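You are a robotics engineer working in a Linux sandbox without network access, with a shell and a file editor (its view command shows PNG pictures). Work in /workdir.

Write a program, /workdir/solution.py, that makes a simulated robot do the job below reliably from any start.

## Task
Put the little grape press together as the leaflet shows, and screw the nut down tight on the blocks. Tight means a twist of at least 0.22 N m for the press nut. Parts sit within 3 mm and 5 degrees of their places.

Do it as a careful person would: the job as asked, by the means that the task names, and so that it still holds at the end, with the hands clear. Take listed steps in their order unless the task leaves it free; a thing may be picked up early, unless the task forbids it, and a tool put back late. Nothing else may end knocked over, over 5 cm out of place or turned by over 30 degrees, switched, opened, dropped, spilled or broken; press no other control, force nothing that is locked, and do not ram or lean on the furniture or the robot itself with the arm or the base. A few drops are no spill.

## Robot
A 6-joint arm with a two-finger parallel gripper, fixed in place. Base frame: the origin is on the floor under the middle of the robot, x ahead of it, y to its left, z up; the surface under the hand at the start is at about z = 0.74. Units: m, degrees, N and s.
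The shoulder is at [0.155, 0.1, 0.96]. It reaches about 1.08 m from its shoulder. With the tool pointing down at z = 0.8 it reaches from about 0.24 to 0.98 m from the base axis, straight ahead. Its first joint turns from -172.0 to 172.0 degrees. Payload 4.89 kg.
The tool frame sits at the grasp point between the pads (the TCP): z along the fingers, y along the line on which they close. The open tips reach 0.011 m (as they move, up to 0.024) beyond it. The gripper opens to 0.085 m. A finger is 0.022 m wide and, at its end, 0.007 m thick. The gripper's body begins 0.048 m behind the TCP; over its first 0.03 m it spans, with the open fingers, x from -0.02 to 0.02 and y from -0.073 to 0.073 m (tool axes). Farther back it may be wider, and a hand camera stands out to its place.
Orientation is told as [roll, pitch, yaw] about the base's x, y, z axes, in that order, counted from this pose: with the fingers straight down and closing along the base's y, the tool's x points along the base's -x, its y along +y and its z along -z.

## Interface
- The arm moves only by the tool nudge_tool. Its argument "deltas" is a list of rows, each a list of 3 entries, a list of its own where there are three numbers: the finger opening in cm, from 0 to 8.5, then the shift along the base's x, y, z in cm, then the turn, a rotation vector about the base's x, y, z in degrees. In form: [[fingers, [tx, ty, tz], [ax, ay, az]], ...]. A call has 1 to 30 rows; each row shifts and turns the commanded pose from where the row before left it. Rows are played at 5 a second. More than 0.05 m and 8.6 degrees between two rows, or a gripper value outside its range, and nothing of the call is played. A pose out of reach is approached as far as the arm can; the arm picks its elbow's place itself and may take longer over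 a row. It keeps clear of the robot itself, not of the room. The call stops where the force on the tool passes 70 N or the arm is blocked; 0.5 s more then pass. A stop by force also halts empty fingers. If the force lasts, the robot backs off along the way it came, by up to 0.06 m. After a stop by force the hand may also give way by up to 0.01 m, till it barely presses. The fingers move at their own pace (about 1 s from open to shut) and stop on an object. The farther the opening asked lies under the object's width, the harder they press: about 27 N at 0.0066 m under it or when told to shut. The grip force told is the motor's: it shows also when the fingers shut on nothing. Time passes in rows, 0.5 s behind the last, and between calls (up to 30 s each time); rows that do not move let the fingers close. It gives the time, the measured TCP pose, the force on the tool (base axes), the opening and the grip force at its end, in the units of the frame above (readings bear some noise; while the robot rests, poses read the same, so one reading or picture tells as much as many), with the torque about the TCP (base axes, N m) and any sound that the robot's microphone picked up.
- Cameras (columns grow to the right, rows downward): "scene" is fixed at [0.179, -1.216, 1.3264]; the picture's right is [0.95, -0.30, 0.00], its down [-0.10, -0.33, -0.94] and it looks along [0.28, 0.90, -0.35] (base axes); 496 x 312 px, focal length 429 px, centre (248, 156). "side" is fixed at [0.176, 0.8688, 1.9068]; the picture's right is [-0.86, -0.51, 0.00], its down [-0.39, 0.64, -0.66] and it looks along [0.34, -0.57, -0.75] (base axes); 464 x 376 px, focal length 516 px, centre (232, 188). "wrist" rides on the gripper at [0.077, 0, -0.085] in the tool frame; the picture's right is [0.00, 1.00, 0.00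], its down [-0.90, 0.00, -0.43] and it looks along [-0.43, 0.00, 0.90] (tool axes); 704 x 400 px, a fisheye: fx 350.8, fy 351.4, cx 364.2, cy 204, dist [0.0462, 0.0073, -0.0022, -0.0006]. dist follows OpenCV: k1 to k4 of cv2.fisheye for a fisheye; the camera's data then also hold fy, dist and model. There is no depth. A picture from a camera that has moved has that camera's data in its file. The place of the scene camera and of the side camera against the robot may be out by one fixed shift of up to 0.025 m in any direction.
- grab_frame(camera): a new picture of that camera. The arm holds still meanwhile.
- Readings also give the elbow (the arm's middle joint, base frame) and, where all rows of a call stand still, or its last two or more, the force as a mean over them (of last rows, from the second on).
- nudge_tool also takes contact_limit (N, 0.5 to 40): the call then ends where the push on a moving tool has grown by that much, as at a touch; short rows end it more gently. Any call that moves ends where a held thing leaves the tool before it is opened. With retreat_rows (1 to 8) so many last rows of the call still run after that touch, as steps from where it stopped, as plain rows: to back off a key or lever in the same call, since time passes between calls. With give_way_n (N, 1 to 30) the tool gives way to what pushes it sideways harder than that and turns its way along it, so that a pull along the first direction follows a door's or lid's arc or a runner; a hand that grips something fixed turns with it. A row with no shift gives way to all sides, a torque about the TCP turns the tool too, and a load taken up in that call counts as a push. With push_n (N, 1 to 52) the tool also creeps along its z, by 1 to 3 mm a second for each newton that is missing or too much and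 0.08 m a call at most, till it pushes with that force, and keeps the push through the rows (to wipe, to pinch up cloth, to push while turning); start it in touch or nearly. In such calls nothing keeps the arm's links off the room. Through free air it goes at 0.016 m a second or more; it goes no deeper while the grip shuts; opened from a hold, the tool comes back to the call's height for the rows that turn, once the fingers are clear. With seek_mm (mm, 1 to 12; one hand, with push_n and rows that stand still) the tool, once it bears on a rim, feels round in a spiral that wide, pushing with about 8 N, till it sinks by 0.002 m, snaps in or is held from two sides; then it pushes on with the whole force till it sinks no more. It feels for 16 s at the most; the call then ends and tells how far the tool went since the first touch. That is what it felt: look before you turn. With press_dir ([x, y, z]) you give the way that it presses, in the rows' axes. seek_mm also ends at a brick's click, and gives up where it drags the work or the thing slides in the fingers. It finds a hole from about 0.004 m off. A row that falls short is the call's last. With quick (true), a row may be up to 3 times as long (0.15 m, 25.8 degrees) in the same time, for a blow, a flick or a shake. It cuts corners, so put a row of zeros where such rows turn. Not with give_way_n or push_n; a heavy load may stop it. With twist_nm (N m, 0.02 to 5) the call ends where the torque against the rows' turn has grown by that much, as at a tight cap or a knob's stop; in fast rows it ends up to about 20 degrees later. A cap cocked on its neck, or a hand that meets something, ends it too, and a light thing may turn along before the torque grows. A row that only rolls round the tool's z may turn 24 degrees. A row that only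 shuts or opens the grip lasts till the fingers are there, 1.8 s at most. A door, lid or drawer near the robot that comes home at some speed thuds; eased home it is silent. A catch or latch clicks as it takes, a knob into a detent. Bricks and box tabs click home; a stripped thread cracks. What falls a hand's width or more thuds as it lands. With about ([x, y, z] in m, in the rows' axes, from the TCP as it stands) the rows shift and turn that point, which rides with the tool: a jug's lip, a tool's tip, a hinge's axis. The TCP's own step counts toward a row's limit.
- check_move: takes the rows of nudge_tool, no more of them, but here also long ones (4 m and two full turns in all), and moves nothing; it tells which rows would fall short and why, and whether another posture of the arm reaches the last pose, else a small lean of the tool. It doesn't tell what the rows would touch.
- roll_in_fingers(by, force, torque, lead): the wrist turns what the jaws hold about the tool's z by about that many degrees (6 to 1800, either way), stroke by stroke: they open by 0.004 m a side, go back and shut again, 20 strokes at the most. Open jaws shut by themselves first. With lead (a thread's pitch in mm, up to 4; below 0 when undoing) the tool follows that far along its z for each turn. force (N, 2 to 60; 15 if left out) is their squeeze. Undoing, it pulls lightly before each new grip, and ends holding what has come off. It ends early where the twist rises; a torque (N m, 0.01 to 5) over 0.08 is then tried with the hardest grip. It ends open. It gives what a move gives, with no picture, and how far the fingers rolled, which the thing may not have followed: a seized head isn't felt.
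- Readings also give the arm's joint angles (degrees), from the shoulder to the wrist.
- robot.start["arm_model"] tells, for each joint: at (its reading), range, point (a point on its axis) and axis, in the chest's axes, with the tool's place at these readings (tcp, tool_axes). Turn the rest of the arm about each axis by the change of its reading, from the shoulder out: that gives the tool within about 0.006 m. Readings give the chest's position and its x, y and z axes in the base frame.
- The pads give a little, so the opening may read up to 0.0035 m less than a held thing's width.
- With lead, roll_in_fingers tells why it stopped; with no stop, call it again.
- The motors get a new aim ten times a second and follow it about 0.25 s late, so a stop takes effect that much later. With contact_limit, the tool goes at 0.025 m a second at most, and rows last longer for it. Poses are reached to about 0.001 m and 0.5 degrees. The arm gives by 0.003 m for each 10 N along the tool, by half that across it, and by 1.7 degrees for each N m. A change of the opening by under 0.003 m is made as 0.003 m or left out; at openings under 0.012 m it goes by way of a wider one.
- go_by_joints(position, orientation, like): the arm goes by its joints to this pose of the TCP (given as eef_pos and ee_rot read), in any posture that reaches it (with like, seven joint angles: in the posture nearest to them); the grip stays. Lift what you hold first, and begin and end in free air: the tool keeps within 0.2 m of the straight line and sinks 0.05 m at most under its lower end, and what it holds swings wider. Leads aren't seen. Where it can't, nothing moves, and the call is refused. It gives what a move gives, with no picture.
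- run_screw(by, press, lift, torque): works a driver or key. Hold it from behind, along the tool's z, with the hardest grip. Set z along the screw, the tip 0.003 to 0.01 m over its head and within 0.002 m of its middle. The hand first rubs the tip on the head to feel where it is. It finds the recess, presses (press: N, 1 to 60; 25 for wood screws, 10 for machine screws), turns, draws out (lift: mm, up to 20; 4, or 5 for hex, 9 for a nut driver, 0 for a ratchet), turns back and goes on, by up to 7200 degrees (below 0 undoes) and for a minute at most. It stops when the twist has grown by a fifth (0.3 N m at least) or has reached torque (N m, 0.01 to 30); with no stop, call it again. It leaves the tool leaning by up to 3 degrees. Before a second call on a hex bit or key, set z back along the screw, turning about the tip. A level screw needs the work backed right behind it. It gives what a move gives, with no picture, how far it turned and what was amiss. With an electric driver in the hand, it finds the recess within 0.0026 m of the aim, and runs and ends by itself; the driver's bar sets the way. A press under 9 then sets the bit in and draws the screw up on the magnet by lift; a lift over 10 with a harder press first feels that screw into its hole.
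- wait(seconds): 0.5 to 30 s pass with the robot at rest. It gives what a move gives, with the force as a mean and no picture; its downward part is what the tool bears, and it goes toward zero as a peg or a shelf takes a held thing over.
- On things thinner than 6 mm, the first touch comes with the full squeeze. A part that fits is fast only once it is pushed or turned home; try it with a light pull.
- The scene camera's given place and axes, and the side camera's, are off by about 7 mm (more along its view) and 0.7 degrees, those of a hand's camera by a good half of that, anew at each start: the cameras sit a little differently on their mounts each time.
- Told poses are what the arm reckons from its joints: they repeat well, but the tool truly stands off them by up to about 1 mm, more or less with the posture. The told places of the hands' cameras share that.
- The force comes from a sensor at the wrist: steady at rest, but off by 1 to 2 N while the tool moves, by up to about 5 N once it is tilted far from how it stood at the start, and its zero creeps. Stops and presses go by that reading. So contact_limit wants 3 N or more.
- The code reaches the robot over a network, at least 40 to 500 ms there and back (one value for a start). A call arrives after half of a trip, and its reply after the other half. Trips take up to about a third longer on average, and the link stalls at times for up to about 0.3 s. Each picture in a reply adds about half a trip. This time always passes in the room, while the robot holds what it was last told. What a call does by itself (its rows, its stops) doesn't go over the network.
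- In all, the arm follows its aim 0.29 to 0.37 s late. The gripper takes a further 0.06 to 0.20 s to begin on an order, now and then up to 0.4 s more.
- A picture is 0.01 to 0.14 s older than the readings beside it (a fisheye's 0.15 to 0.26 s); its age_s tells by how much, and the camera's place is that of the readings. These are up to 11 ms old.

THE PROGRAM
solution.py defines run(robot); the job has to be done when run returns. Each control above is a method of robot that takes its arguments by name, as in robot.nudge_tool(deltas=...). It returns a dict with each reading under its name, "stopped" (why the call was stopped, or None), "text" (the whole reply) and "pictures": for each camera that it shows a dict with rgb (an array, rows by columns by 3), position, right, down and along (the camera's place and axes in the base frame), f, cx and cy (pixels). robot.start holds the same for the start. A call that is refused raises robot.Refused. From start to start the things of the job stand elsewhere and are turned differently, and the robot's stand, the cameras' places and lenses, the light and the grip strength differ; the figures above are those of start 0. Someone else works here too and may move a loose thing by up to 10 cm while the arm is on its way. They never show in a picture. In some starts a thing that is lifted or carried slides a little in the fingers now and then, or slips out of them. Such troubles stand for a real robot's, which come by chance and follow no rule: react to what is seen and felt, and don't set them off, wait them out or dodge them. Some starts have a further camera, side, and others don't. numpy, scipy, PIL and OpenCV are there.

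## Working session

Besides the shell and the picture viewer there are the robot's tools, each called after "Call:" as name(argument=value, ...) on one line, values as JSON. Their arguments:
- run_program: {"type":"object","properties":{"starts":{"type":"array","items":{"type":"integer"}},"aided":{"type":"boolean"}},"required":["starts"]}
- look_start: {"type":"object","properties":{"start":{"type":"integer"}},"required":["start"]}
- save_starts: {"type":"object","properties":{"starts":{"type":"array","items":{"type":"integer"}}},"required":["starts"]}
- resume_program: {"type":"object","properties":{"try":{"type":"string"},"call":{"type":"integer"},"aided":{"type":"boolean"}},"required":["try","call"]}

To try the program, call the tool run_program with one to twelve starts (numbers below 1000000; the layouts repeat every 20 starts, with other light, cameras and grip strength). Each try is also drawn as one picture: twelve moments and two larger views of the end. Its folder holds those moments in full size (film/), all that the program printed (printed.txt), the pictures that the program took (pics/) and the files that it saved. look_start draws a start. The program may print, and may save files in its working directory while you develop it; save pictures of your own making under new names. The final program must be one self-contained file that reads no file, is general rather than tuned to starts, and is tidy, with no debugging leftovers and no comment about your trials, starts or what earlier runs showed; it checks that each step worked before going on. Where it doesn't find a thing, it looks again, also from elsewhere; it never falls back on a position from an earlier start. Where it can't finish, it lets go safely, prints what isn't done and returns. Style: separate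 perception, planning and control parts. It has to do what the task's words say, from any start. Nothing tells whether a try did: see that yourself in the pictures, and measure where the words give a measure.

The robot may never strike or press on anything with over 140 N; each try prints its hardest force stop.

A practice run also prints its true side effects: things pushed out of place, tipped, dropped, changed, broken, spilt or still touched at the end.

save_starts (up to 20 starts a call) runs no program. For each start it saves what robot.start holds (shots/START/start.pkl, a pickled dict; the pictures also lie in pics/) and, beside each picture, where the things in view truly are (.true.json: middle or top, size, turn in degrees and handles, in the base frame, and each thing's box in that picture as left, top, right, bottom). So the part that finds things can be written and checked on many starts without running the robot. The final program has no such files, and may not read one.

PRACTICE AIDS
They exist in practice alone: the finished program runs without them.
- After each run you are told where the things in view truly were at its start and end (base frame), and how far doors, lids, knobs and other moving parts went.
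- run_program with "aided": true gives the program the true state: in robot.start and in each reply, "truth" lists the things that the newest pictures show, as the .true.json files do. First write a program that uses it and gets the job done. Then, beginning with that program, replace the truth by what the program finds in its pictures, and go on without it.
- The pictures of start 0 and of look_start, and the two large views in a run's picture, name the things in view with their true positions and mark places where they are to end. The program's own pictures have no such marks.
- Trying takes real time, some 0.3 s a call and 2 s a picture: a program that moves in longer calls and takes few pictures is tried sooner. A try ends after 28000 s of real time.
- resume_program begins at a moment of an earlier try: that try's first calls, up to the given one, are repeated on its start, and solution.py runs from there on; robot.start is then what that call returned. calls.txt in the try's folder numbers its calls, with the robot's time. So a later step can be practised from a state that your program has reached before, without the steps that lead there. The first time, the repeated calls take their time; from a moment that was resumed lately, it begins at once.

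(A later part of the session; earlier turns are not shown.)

Call:
run_program(starts=[21,24,26,35,36,38,39], aided=true)

```text
start 21: the program ran to its end; ended at 958 s after 360 calls; force stops 0; side effects: none; picture: runs/031_start21/film.png
truly, at the start (base frame, m): grape press middle [0.485, 0.05, 0.827], turned 179.0 degrees; half board middle [0.723, -0.038, 0.758], turned -1.0 degrees; half board middle [0.484, -0.162, 0.758], turned -95.0 degrees; notched block middle [0.467, -0.29, 0.759], turned 76.0 degrees; notched block middle [0.74, 0.035, 0.759], turned -17.0 degrees; notched block middle [0.692, -0.349, 0.759], turned 152.0 degrees; notched block middle [0.602, -0.427, 0.759], turned -155.0 degrees; oak stave middle [0.43, 0.341, 0.798], turned -80.0 degrees; oak stave middle [0.439, 0.29, 0.798], turned -80.0 degrees; oak stave middle [0.448, 0.239, 0.798], turned -80.0 degrees; oak stave middle [0.474, 0.349, 0.798], turned -80.0 degrees; oak stave middle [0.483, 0.298, 0.798], turned -80.0 degrees; oak stave middle [0.492, 0.247, 0.798], turned -80.0 degrees; oak stave middle [0.519, 0.357, 0.798], turned -80.0 degrees; oak stave middle [0.528, 0.306, 0.798], turned -80.0 degrees; oak stave middle [0.537, 0.255, 0.798], turned -80.0 degrees
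truly, at the end (base frame, m): grape press middle [0.485, 0.05, 0.827], turned 179.0 degrees; half board middle [0.484, 0.005, 0.803], turned 179.0 degrees; half board middle [0.485, 0.067, 0.803], turned 0.0 degrees; notched block middle [0.456, 0.036, 0.834], turned 89.0 degrees; notched block middle [0.513, 0.036, 0.834], turned -91.0 degrees; notched block middle [0.485, 0.065, 0.866], turned 179.0 degrees; notched block middle [0.484, 0.009, 0.866], turned 179.0 degrees; oak stave middle [0.507, 0.097, 0.835], turned -21.0 degrees; oak stave middle [0.442, -0.013, 0.835], turned -40.0 degrees; oak stave middle [0.541, 0.068, 0.835], turned -61.0 degrees; oak stave middle [0.462, 0.098, 0.835], turned -160.0 degrees; oak stave middle [0.548, 0.024, 0.835], turned -101.0 degrees; oak stave middle [0.428, 0.07, 0.835], turned -121.0 degrees; oak stave middle [0.484, -0.028, 0.835], turned 179.0 degrees; oak stave middle [0.42, 0.026, 0.835], turned -80.0 degrees; oak stave middle [0.525, -0.013, 0.835], turned -141.0 degrees
Trouble: the block slipped out of the fingers.
Trouble: the stave slipped out of the fingers.
Trouble: the stave slipped out of the fingers.
The press is together and its nut is tight.

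start 24: the program ran to its end; ended at 1213 s after 453 calls; force stops 0; side effects: none; picture: runs/031_start24/film.png
truly, at the start (base frame, m): grape press middle [0.433, -0.626, 0.827], turned 39.0 degrees; half board middle [0.177, -0.588, 0.758], turned 116.0 degrees; half board middle [0.032, -0.795, 0.758], turned -67.0 degrees; notched block middle [0.243, -0.72, 0.759], turned 140.0 degrees; notched block middle [0.057, -0.671, 0.759], turned 47.0 degrees; notched block middle [0.096, -0.717, 0.759], turned 25.0 degrees; notched block middle [0.105, -0.986, 0.759], turned 41.0 degrees; oak stave middle [0.539, -0.331, 0.798], turned -122.0 degrees; oak stave middle [0.511, -0.375, 0.798], turned -122.0 degrees; oak stave middle [0.483, -0.418, 0.798], turned -122.0 degrees; oak stave middle [0.577, -0.355, 0.798], turned -122.0 degrees; oak stave middle [0.549, -0.399, 0.798], turned -122.0 degrees; oak stave middle [0.521, -0.443, 0.798], turned -122.0 degrees; oak stave middle [0.615, -0.379, 0.798], turned -122.0 degrees; oak stave middle [0.587, -0.423, 0.798], turned -122.0 degrees; oak stave middle [0.559, -0.467, 0.798], turned -122.0 degrees
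truly, at the end (base frame, m): grape press middle [0.433, -0.626, 0.827], turned 39.0 degrees; half board middle [0.405, -0.592, 0.803], turned 39.0 degrees; half board middle [0.444, -0.641, 0.803], turned -141.0 degrees; notched block middle [0.447, -0.599, 0.834], turned 129.0 degrees; notched block middle [0.407, -0.594, 0.866], turned 38.0 degrees; notched block middle [0.404, -0.634, 0.834], turned 129.0 degrees; notched block middle [0.442, -0.638, 0.866], turned 39.0 degrees; oak stave middle [0.48, -0.65, 0.835], turned -121.0 degrees; oak stave middle [0.368, -0.647, 0.835], turned -61.0 degrees; oak stave middle [0.488, -0.606, 0.835], turned -81.0 degrees; oak stave middle [0.467, -0.566, 0.835], turned -41.0 degrees; oak stave middle [0.361, -0.603, 0.835], turned -101.0 degrees; oak stave middle [0.384, -0.565, 0.835], turned -141.0 degrees; oak stave middle [0.445, -0.678, 0.835], turned -161.0 degrees; oak stave middle [0.426, -0.55, 0.835], turned 179.0 degrees; oak stave middle [0.401, -0.677, 0.835], turned 159.0 degrees
Trouble: the stave slipped out of the fingers.
Trouble: the stave slipped out of the fingers.
Trouble: the stave slipped out of the fingers.
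Trouble: the stave slipped out of the fingers.
Trouble: the hoop slipped out of the fingers.
The press is together and its nut is tight.

start 26: the program ran to its end; ended at 1016 s after 375 calls; force stops 0; side effects: none; picture: runs/031_start26/film.png
truly, at the start (base frame, m): grape press middle [0.801, -0.075, 0.827], turned 94.0 degrees; half board middle [0.598, -0.085, 0.758], turned -35.0 degrees; half board middle [0.732, -0.294, 0.758], turned 16.0 degrees; notched block middle [0.583, -0.429, 0.759], turned -85.0 degrees; notched block middle [0.574, -0.316, 0.759], turned 117.0 degrees; notched block middle [0.679, -0.428, 0.759], turned -88.0 degrees; notched block middle [0.859, -0.273, 0.759], turned 36.0 degrees; oak stave middle [0.635, 0.246, 0.798], turned -90.0 degrees; oak stave middle [0.635, 0.194, 0.798], turned -90.0 degrees; oak stave middle [0.635, 0.142, 0.798], turned -90.0 degrees; oak stave middle [0.68, 0.246, 0.798], turned -90.0 degrees; oak stave middle [0.68, 0.194, 0.798], turned -90.0 degrees; oak stave middle [0.68, 0.142, 0.798], turned -90.0 degrees; oak stave middle [0.725, 0.245, 0.798], turned -90.0 degrees; oak stave middle [0.725, 0.193, 0.798], turned -90.0 degrees; oak stave middle [0.725, 0.142, 0.798], turned -90.0 degrees
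truly, at the end (base frame, m): grape press middle [0.801, -0.075, 0.827], turned 94.0 degrees; half board middle [0.757, -0.078, 0.803], turned 94.0 degrees; half board middle [0.819, -0.073, 0.803], turned -86.0 degrees; notched block middle [0.816, -0.074, 0.866], turned -86.0 degrees; notched block middle [0.79, -0.104, 0.834], turned -176.0 degrees; notched block middle [0.76, -0.078, 0.866], turned -86.0 degrees; notched block middle [0.786, -0.048, 0.834], turned -176.0 degrees; oak stave middle [0.723, -0.08, 0.835], turned -86.0 degrees; oak stave middle [0.773, -0.012, 0.835], turned -166.0 degrees; oak stave middle [0.741, -0.12, 0.835], turned -46.0 degrees; oak stave middle [0.847, -0.05, 0.835], turned -66.0 degrees; oak stave middle [0.781, -0.14, 0.835], turned 174.0 degrees; oak stave middle [0.816, -0.017, 0.835], turned 154.0 degrees; oak stave middle [0.85, -0.094, 0.835], turned -106.0 degrees; oak stave middle [0.735, -0.037, 0.835], turned -126.0 degrees; oak stave middle [0.825, -0.129, 0.835], turned -146.0 degrees
Trouble: the half board slipped out of the fingers.
Trouble: the stave slipped out of the fingers.
Trouble: the hoop slipped out of the fingers.
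The press is together and its nut is tight.

start 35: the program ran to its end; ended at 3230 s after 1160 calls; force stops 0; side effects: none; picture: runs/031_start35/film.png
truly, at the start (base frame, m): grape press middle [0.736, -0.001, 0.827], turned -101.0 degrees; half board middle [0.619, -0.232, 0.758], turned -85.0 degrees; half board middle [0.56, -0.455, 0.758], turned 93.0 degrees; notched block middle [0.914, -0.177, 0.759], turned 166.0 degrees; notched block middle [0.81, -0.212, 0.759], turned -134.0 degrees; notched block middle [0.711, -0.222, 0.759], turned -10.0 degrees; notched block middle [0.752, -0.377, 0.759], turned -23.0 degrees; oak stave middle [0.646, 0.329, 0.798], turned -87.0 degrees; oak stave middle [0.649, 0.277, 0.798], turned -87.0 degrees; oak stave middle [0.652, 0.225, 0.798], turned -87.0 degrees; oak stave middle [0.691, 0.331, 0.798], turned -87.0 degrees; oak stave middle [0.694, 0.279, 0.798], turned -87.0 degrees; oak stave middle [0.697, 0.227, 0.798], turned -87.0 degrees; oak stave middle [0.736, 0.333, 0.798], turned -87.0 degrees; oak stave middle [0.739, 0.281, 0.798], turned -87.0 degrees; oak stave middle [0.742, 0.229, 0.798], turned -87.0 degrees
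truly, at the end (base frame, m): grape press middle [0.736, -0.001, 0.827], turned -101.0 degrees; half board middle [0.78, -0.01, 0.803], turned -101.0 degrees; half board middle [0.719, 0.001, 0.803], turned 79.0 degrees; notched block middle [0.776, -0.01, 0.866], turned 80.0 degrees; notched block middle [0.754, 0.024, 0.834], turned 170.0 degrees; notched block middle [0.744, -0.032, 0.834], turned -10.0 degrees; notched block middle [0.721, 0.001, 0.866], turned -101.0 degrees; oak stave middle [0.649, 0.27, 0.766], turned 8.0 degrees; oak stave middle [0.748, -0.069, 0.835], turned 180.0 degrees; oak stave middle [0.806, 0.028, 0.835], turned -61.0 degrees; oak stave middle [0.685, -0.014, 0.835], turned -81.0 degrees; oak stave middle [0.772, 0.057, 0.835], turned -21.0 degrees; oak stave middle [0.707, -0.053, 0.835], turned -40.0 degrees; oak stave middle [0.693, 0.029, 0.835], turned -120.0 degrees; oak stave middle [0.79, -0.054, 0.835], turned -141.0 degrees; oak stave middle [0.727, 0.058, 0.835], turned 19.0 degrees
Trouble: the half board does not go into its place.
Trouble: the half board slipped out of the fingers.
Trouble: a half board had to be pushed into the open.
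Trouble: the half board may not have stayed in its place.
Trouble: the half board slipped out of the fingers.
Trouble: the block slipped out of the fingers.
Trouble: the block slipped out of the fingers.
Trouble: the stave slipped out of the fingers.
Trouble: the stave slipped out of the fingers.
Trouble: no stave can be taken to its place.
Trouble: no stave can be taken to its place.
Trouble: no stave can be taken to its place.
Trouble: no stave can be taken to its place.
Trouble: no stave can be taken to its place.
Trouble: no stave can be taken to its place.
Trouble: no stave can be taken to its place.
Trouble: no stave can be taken to its place.
Trouble: no stave can be taken to its place.
Trouble: no stave can be taken to its place.
Trouble: no stave can be taken to its place.
Trouble: no stave can be taken to its place.
Trouble: no stave can be taken to its place.
Not done: 1 x stave not fitted; 1 x hoop not fitted; 1 x nut not fitted; the nut is not screwed tight.

start 36: the program ran to its end; ended at 1789 s after 652 calls; force stops 0; side effects: none; picture: runs/031_start36/film.png
truly, at the start (base frame, m): grape press middle [0.8, -0.055, 0.827], turned -87.0 degrees; half board middle [0.632, -0.259, 0.758], turned -111.0 degrees; half board middle [0.642, -0.411, 0.758], turned 11.0 degrees; notched block middle [0.553, -0.135, 0.759], turned 124.0 degrees; notched block middle [0.557, -0.313, 0.759], turned -93.0 degrees; notched block middle [0.755, -0.294, 0.759], turned 83.0 degrees; notched block middle [0.672, -0.504, 0.759], turned 130.0 degrees; oak stave middle [0.58, 0.22, 0.798], turned -92.0 degrees; oak stave middle [0.578, 0.168, 0.798], turned -92.0 degrees; oak stave middle [0.576, 0.117, 0.798], turned -92.0 degrees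; oak stave middle [0.625, 0.219, 0.798], turned -92.0 degrees; oak stave middle [0.623, 0.167, 0.798], turned -92.0 degrees; oak stave middle [0.621, 0.115, 0.798], turned -92.0 degrees; oak stave middle [0.67, 0.217, 0.798], turned -92.0 degrees; oak stave middle [0.668, 0.165, 0.798], turned -92.0 degrees; oak stave middle [0.666, 0.113, 0.798], turned -92.0 degrees
truly, at the end (base frame, m): grape press middle [0.801, -0.055, 0.827], turned -87.0 degrees; half board middle [0.845, -0.052, 0.803], turned -87.0 degrees; half board middle [0.783, -0.056, 0.803], turned 93.0 degrees; notched block middle [0.815, -0.081, 0.834], turned -177.0 degrees; notched block middle [0.785, -0.055, 0.866], turned -87.0 degrees; notched block middle [0.812, -0.026, 0.834], turned -177.0 degrees; notched block middle [0.842, -0.051, 0.866], turned 93.0 degrees; oak stave middle [0.751, -0.036, 0.835], turned -107.0 degrees; oak stave middle [0.821, 0.01, 0.835], turned 174.0 degrees; oak stave middle [0.865, -0.093, 0.835], turned -127.0 degrees; oak stave middle [0.829, -0.117, 0.835], turned -167.0 degrees; oak stave middle [0.861, -0.01, 0.835], turned -46.0 degrees; oak stave middle [0.778, 0.0, 0.835], turned 34.0 degrees; oak stave middle [0.878, -0.05, 0.835], turned -87.0 degrees; oak stave middle [0.785, -0.113, 0.835], turned -26.0 degrees; oak stave middle [0.754, -0.079, 0.835], turned -66.0 degrees
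Trouble: the half board slipped out of the fingers.
Trouble: the block slipped out of the fingers.
Trouble: the stave slipped out of the fingers.
Trouble: the stave is not where it was.
Trouble: the stave slipped out of the fingers.
Trouble: the stave does not go into its place.
Trouble: the stave may not have stayed in its place.
Trouble: the stave may not have stayed in its place.
Trouble: the stave is not where it was.
Trouble: the stave slipped out of the fingers.
Trouble: the nut slipped out of the fingers.
The press is together and its nut is tight.

start 38: the program ran to its end; ended at 834 s after 326 calls; force stops 0; side effects: none; picture: runs/031_start38/film.png
truly, at the start (base frame, m): grape press middle [0.648, -0.071, 0.827], turned -87.0 degrees; half board middle [0.518, -0.332, 0.758], turned 162.0 degrees; half board middle [0.528, -0.481, 0.758], turned 90.0 degrees; notched block middle [0.598, -0.24, 0.759], turned -1.0 degrees; notched block middle [0.714, -0.289, 0.759], turned -3.0 degrees; notched block middle [0.816, -0.252, 0.759], turned 120.0 degrees; notched block middle [0.47, -0.217, 0.759], turned 6.0 degrees; oak stave middle [0.514, 0.225, 0.798], turned -90.0 degrees; oak stave middle [0.515, 0.173, 0.798], turned -90.0 degrees; oak stave middle [0.515, 0.121, 0.798], turned -90.0 degrees; oak stave middle [0.559, 0.225, 0.798], turned -90.0 degrees; oak stave middle [0.56, 0.173, 0.798], turned -90.0 degrees; oak stave middle [0.56, 0.121, 0.798], turned -90.0 degrees; oak stave middle [0.604, 0.225, 0.798], turned -90.0 degrees; oak stave middle [0.605, 0.173, 0.798], turned -90.0 degrees; oak stave middle [0.605, 0.121, 0.798], turned -90.0 degrees
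truly, at the end (base frame, m): grape press middle [0.648, -0.071, 0.827], turned -87.0 degrees; half board middle [0.631, -0.072, 0.803], turned 93.0 degrees; half board middle [0.693, -0.068, 0.803], turned -87.0 degrees; notched block middle [0.66, -0.042, 0.834], turned 3.0 degrees; notched block middle [0.663, -0.098, 0.834], turned 3.0 degrees; notched block middle [0.634, -0.072, 0.866], turned 93.0 degrees; notched block middle [0.689, -0.069, 0.866], turned -87.0 degrees; oak stave middle [0.726, -0.067, 0.835], turned -87.0 degrees; oak stave middle [0.676, -0.134, 0.835], turned -167.0 degrees; oak stave middle [0.708, -0.026, 0.835], turned -47.0 degrees; oak stave middle [0.602, -0.096, 0.835], turned -67.0 degrees; oak stave middle [0.669, -0.006, 0.835], turned -7.0 degrees; oak stave middle [0.632, -0.128, 0.835], turned -27.0 degrees; oak stave middle [0.599, -0.051, 0.835], turned -107.0 degrees; oak stave middle [0.713, -0.109, 0.835], turned -127.0 degrees; oak stave middle [0.626, -0.016, 0.835], turned 33.0 degrees
Trouble: the stave slipped out of the fingers.
Trouble: the nut slipped out of the fingers.
The press is together and its nut is tight.

start 39: the program ran to its end; ended at 1439 s after 492 calls; force stops 0; side effects: none; picture: runs/031_start39/film.png
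truly, at the start (base frame, m): grape press middle [0.707, -0.035, 0.827], turned -93.0 degrees; half board middle [0.749, -0.244, 0.758], turned -177.0 degrees; half board middle [0.558, -0.354, 0.758], turned -93.0 degrees; notched block middle [0.743, -0.382, 0.759], turned -176.0 degrees; notched block middle [0.89, -0.363, 0.759], turned 71.0 degrees; notched block middle [0.676, -0.456, 0.759], turned 25.0 degrees; notched block middle [0.909, -0.228, 0.759], turned -30.0 degrees; oak stave middle [0.659, 0.264, 0.798], turned -79.0 degrees; oak stave middle [0.669, 0.213, 0.798], turned -79.0 degrees; oak stave middle [0.679, 0.161, 0.798], turned -79.0 degrees; oak stave middle [0.703, 0.272, 0.798], turned -79.0 degrees; oak stave middle [0.713, 0.221, 0.798], turned -79.0 degrees; oak stave middle [0.723, 0.17, 0.798], turned -79.0 degrees; oak stave middle [0.747, 0.281, 0.798], turned -79.0 degrees; oak stave middle [0.757, 0.23, 0.798], turned -79.0 degrees; oak stave middle [0.767, 0.179, 0.798], turned -79.0 degrees
truly, at the end (base frame, m): grape press middle [0.708, -0.035, 0.827], turned -93.0 degrees; half board middle [0.69, -0.035, 0.803], turned 87.0 degrees; half board middle [0.752, -0.037, 0.803], turned -93.0 degrees; notched block middle [0.722, -0.008, 0.834], turned 177.0 degrees; notched block middle [0.72, -0.064, 0.834], turned -3.0 degrees; notched block middle [0.693, -0.034, 0.866], turned 87.0 degrees; notched block middle [0.748, -0.038, 0.866], turned 87.0 degrees; oak stave middle [0.785, -0.039, 0.835], turned -93.0 degrees; oak stave middle [0.768, -0.08, 0.835], turned -133.0 degrees; oak stave middle [0.691, 0.022, 0.835], turned 27.0 degrees; oak stave middle [0.661, -0.01, 0.835], turned -113.0 degrees; oak stave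 middle [0.736, 0.028, 0.835], turned 167.0 degrees; oak stave middle [0.685, -0.091, 0.835], turned -33.0 degrees; oak stave middle [0.658, -0.055, 0.835], turned -73.0 degrees; oak stave middle [0.729, -0.101, 0.835], turned 7.0 degrees; oak stave middle [0.772, 0.003, 0.835], turned -53.0 degrees
Trouble: the half board is not where it was.
Trouble: the half board slipped out of the fingers.
Trouble: the block slipped out of the fingers.
Trouble: the block slipped out of the fingers.
Trouble: the block slipped out of the fingers.
Trouble: the stave slipped out of the fingers.
Trouble: the stave slipped out of the fingers.
The press is together and its nut is tight.
```

```bash
cd /workdir; grep -av confid runs/031_start35/log.txt | grep -a -B16 -m1 "does not go" | cut -c1-130; echo ...; grep -aE "FORCED|TROUBLE|locate|shove" runs/031_start35/log.txt | sed -n '/FORCED stave/,$p' | cut -c1-120 | head -22; echo == 36; grep -aE "FORCED|TROUBLE|locate|shove|plan|touch|seek|left" runs/031_start36/log.txt | sed -n '/FORCED stave/,$p' | grep -a -B5 -A2 TROUBLE | cut -c1-120 | head -60
```

```text
 35 plan half board press 0 [20.0 28.0 24.0 | 0.0 15.0 0.0] [0.0 0.0 45.0 | 0.0 0.0 0.0]
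 38   confirm half board 0.726 [1.0 0.3 -0.5 | 0.0 0.0 4.7]
 40   confirm half board 0.672 [0.2 0.1 0.1 | 0.0 0.0 -0.1]
 41   shut 0.018 43.9 [-0.1 -0.0 -0.2 | -0.1 0.1 0.0]
 44   hold 0.719 [0.7 -0.0 1.0 | -0.0 1.4 0.0]
 44     base 0.845 [0.2 -0.1 0.5 | 0.0 0.0 0.1] off [-0.8 23.9 43.9 | -0.2 1.5 0.1]
 46   hold 0.752 [0.8 0.0 0.9 | -0.1 1.4 0.1]
 46     base 0.935 [-0.2 0.3 0.2 | 0.0 0.0 -0.0] off [1.0 0.1 25.1 | 0.1 -0.2 0.1]
 47   touch [0.5 0.2 17.2 | 0.0 -0.2 0.1] [0.3, 0.7, 0.0]
 48   seek [-2.2 -1.0 7.9 | -0.7 2.5 -0.6] stopped in row 3: it sank and bears again, or is held from two sides; the commanded pos
 50   hold 0.764 [1.0 -0.2 -1.1 | 0.1 -0.7 -0.2]
 50     base 0.844 [0.0 -0.0 -0.3 | 0.0 0.0 -0.0] off [1.6 23.7 45.7 | -0.0 -2.1 0.0]
 52   hold 0.778 [1.0 -0.2 -1.0 | 0.1 -0.7 -0.2]
 52     base 0.93 [0.2 0.1 0.1 | 0.0 0.0 -0.0] off [1.3 0.3 23.9 | 0.2 -0.4 0.1]
 53   touch [0.6 0.3 19.2 | 0.1 -0.4 0.0] [0.9, 0.4, 0.0]
 54   seek [-0.4 -1.3 8.9 | -0.5 1.1 0.3] stopped in row 3: it sank and bears again, or is held from two sides; the commanded pose
 55 TROUBLE the half board does not go into its place [0.803, -0.015, 0.847]
...
421 FORCED stave 21 26 None
422 TROUBLE the stave slipped out of the fingers [0.663, -0.019, 0.89]
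434     locate stave 0.707 [662.1 -19.1 783.5 | 0.0 0.0 100.2]
471 FORCED stave 1 26 None
472 TROUBLE the stave slipped out of the fingers [0.683, 0.303, 0.833]
484     locate stave 0.329 [647.0 301.0 745.3 | 1.3 0.0 93.5]
524     locate stave 0 None
535     locate stave 0 None
535 TROUBLE no stave can be taken to its place None
576     locate stave 0 None
587     locate stave 0.317 [652.0 293.0 747.6 | 0.0 0.0 93.1]
587 TROUBLE no stave can be taken to its place None
628     locate stave 0 None
639     locate stave 0.31 [648.8 293.1 747.4 | 1.5 1.5 93.0]
639 TROUBLE no stave can be taken to its place None
680     locate stave 0 None
691     locate stave 0.3 [647.9 293.2 748.3 | 0.0 -0.0 93.4]
691 TROUBLE no stave can be taken to its place None
732     locate stave 0 None
743     locate stave 0.326 [648.2 292.7 747.6 | 0.0 -0.0 92.9]
743 TROUBLE no stave can be taken to its place None
784     locate stave 0 None
== 36
165 FORCED stave 10 30 None
166 TROUBLE the stave slipped out of the fingers [0.69, 0.089, 0.88]
178     locate stave 0.726 [719.8 69.1 743.7 | 89.8 -6.3 -6.3]
178 plan stave press 0 [14.0 0.0 84.0 | 0.0 0.0 0.0] [-56.3 -32.5 45.0 | 0.0 0.0 120.0]
182 TROUBLE the stave is not where it was [0.621, 0.115, 0.797]
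194     locate stave 0.63 [621.1 114.6 747.0 | -0.0 0.0 88.2]
194 plan stave press 0 [17.0 0.0 84.0 | 0.0 0.0 0.0] [-56.3 -32.5 45.0 | 0.0 0.0 120.0]
--
237 plan stave press 0 [-14.0 0.0 84.0 | 0.0 0.0 180.0] [41.8 49.8 45.0 | 0.0 0.0 -40.0]
249   touch [0.1 -0.2 -0.5 | 0.0 0.1 0.0] [0.2, 0.3, 1.0]
252   left 0.721 [0.6 -0.4 -0.3 | 0.0 0.0 0.8]
252 plan stave press 0 [-1.0 0.0 80.0 | 0.0 0.0 0.0] [-64.0 11.3 45.0 | 0.0 0.0 80.0]
258 FORCED stave 12 21 None
259 TROUBLE the stave slipped out of the fingers [0.82, 0.079, 0.862]
271     locate stave 0.806 [805.6 123.5 744.0 | 25.6 -116.8 -115.2]
271 plan stave press 0 [-6.0 0.0 80.0 | 0.0 0.0 0.0] [-64.0 11.3 45.0 | 0.0 0.0 80.0]
--
339   touch [-0.1 -0.1 17.8 | 0.3 0.0 -0.2] [3.5, -0.2, 0.1]
341   touch [0.1 2.3 17.8 | -0.3 0.0 -0.1] [3.4, -0.3, 0.1]
343   touch [0.7 -2.1 17.7 | 0.1 -0.3 0.4] [3.4, 0.1, 0.4]
345   touch [-0.8 4.6 17.8 | 0.1 0.4 -0.2] [3.6, 0.3, 0.2]
347   touch [-0.5 -4.6 17.8 | -0.2 0.0 -0.1] [3.5, 0.4, 0.0]
349 TROUBLE the stave does not go into its place [0.617, 0.116, 0.84]
355   touch [-0.2 0.1 17.9 | 0.1 0.1 -0.0] [3.6, -0.3, -0.2]
357   touch [-0.2 1.9 17.8 | 0.1 0.1 0.1] [3.4, -0.1, -0.1]
--
377   touch [0.8 -3.8 17.7 | 0.2 -0.2 -0.2] [3.5, 0.0, 0.3]
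393     locate stave 0.715 [617.8 113.8 764.8 | 0.0 -0.0 86.0]
393 plan stave press 0 [6.0 0.0 80.0 | 0.0 0.0 0.0] [22.2 -61.1 45.0 | -0.0 -0.0 -160.0]
404   touch [-0.2 -0.6 0.7 | -0.2 -0.1 0.0] [-0.1, 0.8, 0.4]
407   left 0.4 [0.0 -0.2 0.2 | 0.0 0.0 -1.2]
407 TROUBLE the stave may not have stayed in its place [0.754, -0.079, 0.834]
419 plan stave None 0 [-0.0 -2.0 85.0 | -69.3 -69.3 -69.3] [596.0 -371.6 744.0 | 87.8 23.5 23.5]
432   touch [-0.2 0.0 -0.1 | 0.1 -0.1 -0.0] [-0.4, 0.6, 0.6]
--
448   touch [0.1 1.9 13.8 | -0.2 -0.3 0.2] [3.7, 0.3, 0.0]
450   touch [-0.2 -1.8 13.2 | 0.2 0.1 -0.3] [3.5, 0.1, 0.9]
452   touch [0.1 4.1 14.1 | -0.1 -0.2 0.2] [3.9, 0.5, 0.7]
454   touch [-0.1 -3.9 -4.1 | 0.2 0.1 0.3] [3.1, 0.3, -0.1]
457   left 0.353 [2.5 0.5 -0.0 | 0.0 0.0 -0.1]
457 TROUBLE the stave may not have stayed in its place [0.609, 0.115, 0.797]
469 plan stave press 0 [1.0 0.0 80.0 | 0.0 0.0 0.0] [0.0 65.0 45.0 | 0.0 0.0 0.0]
472 TROUBLE the stave is not where it was [0.608, 0.116, 0.797]
484     locate stave 0.472 [637.7 106.6 748.3 | -12.8 -6.0 87.2]
524     locate stave 0 None
535     locate stave 0.695 [607.0 115.4 746.8 | 5.2 3.9 87.7]
535 plan stave press 0 [-1.0 0.0 80.0 | 0.0 0.0 0.0] [0.0 65.0 45.0 | 0.0 0.0 0.0]
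541 FORCED stave 8 10 10
542 TROUBLE the stave slipped out of the fingers [0.612, 0.115, 0.823]
554     locate stave 0.613 [608.5 116.3 746.5 | 0.0 -0.0 86.4]
554 plan stave press 0 [-1.0 0.0 80.0 | 0.0 0.0 180.0] [0.0 65.0 45.0 | 0.0 0.0 0.0]
--
579 plan hoop press 0 [-70.3 0.0 11.5 | 0.0 0.0 90.0] [0.0 0.0 129.5 | 0.0 0.0 0.0]
590   touch [0.3 0.1 2.8 | 0.0 -0.1 -0.1] [-0.1, 0.2, -1.9]
593   left 0.84 [0.7 1.0 1.0 | 0.0 0.0 0.0]
593 plan nut press 0 [0.0 0.0 13.0 | 0.0 0.0 0.0] [0.0 0.0 152.0 | 0.0 0.0 90.0]
599 FORCED nut 13 18 None
600 TROUBLE the nut slipped out of the fingers [0.814, -0.054, 0.954]
612     locate nut 0.805 [821.3 -94.1 892.2 | -5.3 22.2 175.7]
612 plan nut None 0 [-1.6 0.8 14.2 | 3.3 14.8 -24.9] [660.9 -314.7 739.1 | 0.0 0.0 0.0]
```

```bash
cd /workdir && ls && wc -l src/*.py && cat dev/build.py && ls runs | tail -20
```

```text
dev
old
pics
runs
shots
solution.py
src
start0
tmp
   278 src/a_geometry.py
   245 src/b_models.py
   620 src/c_perception.py
   100 src/d_kinematics.py
   488 src/e_planning.py
   120 src/f_arm.py
   497 src/g_task.py
  2348 total
"""build.py [--final | tail.py ...]: concatenate the sources, and optional development tails, into solution.py"""
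import glob,sys,re
s=''.join(open(f).read() for f in sorted(glob.glob('/workdir/src/[a-z]_*.py')))
if sys.argv[1:]==['--final']:
    s=re.sub(r'(?m)^ *note\(.*\)\n','',s); assert not re.search(r'\b(note|err)\(',s)
else:
    for f in sys.argv[1:]: s+='\n\n'+open(f).read()
open('/workdir/solution.py','w').write(s); compile(s,'solution.py','exec'); print(len(s.splitlines()),'lines')
029_start36
029_start37
029_start38
029_start39
029_start40
029_start42
030_start29
030_start30
030_start32
030_start33
030_start35
030_start37
030_start39
031_start21
031_start24
031_start26
031_start35
031_start36
031_start38
031_start39
```

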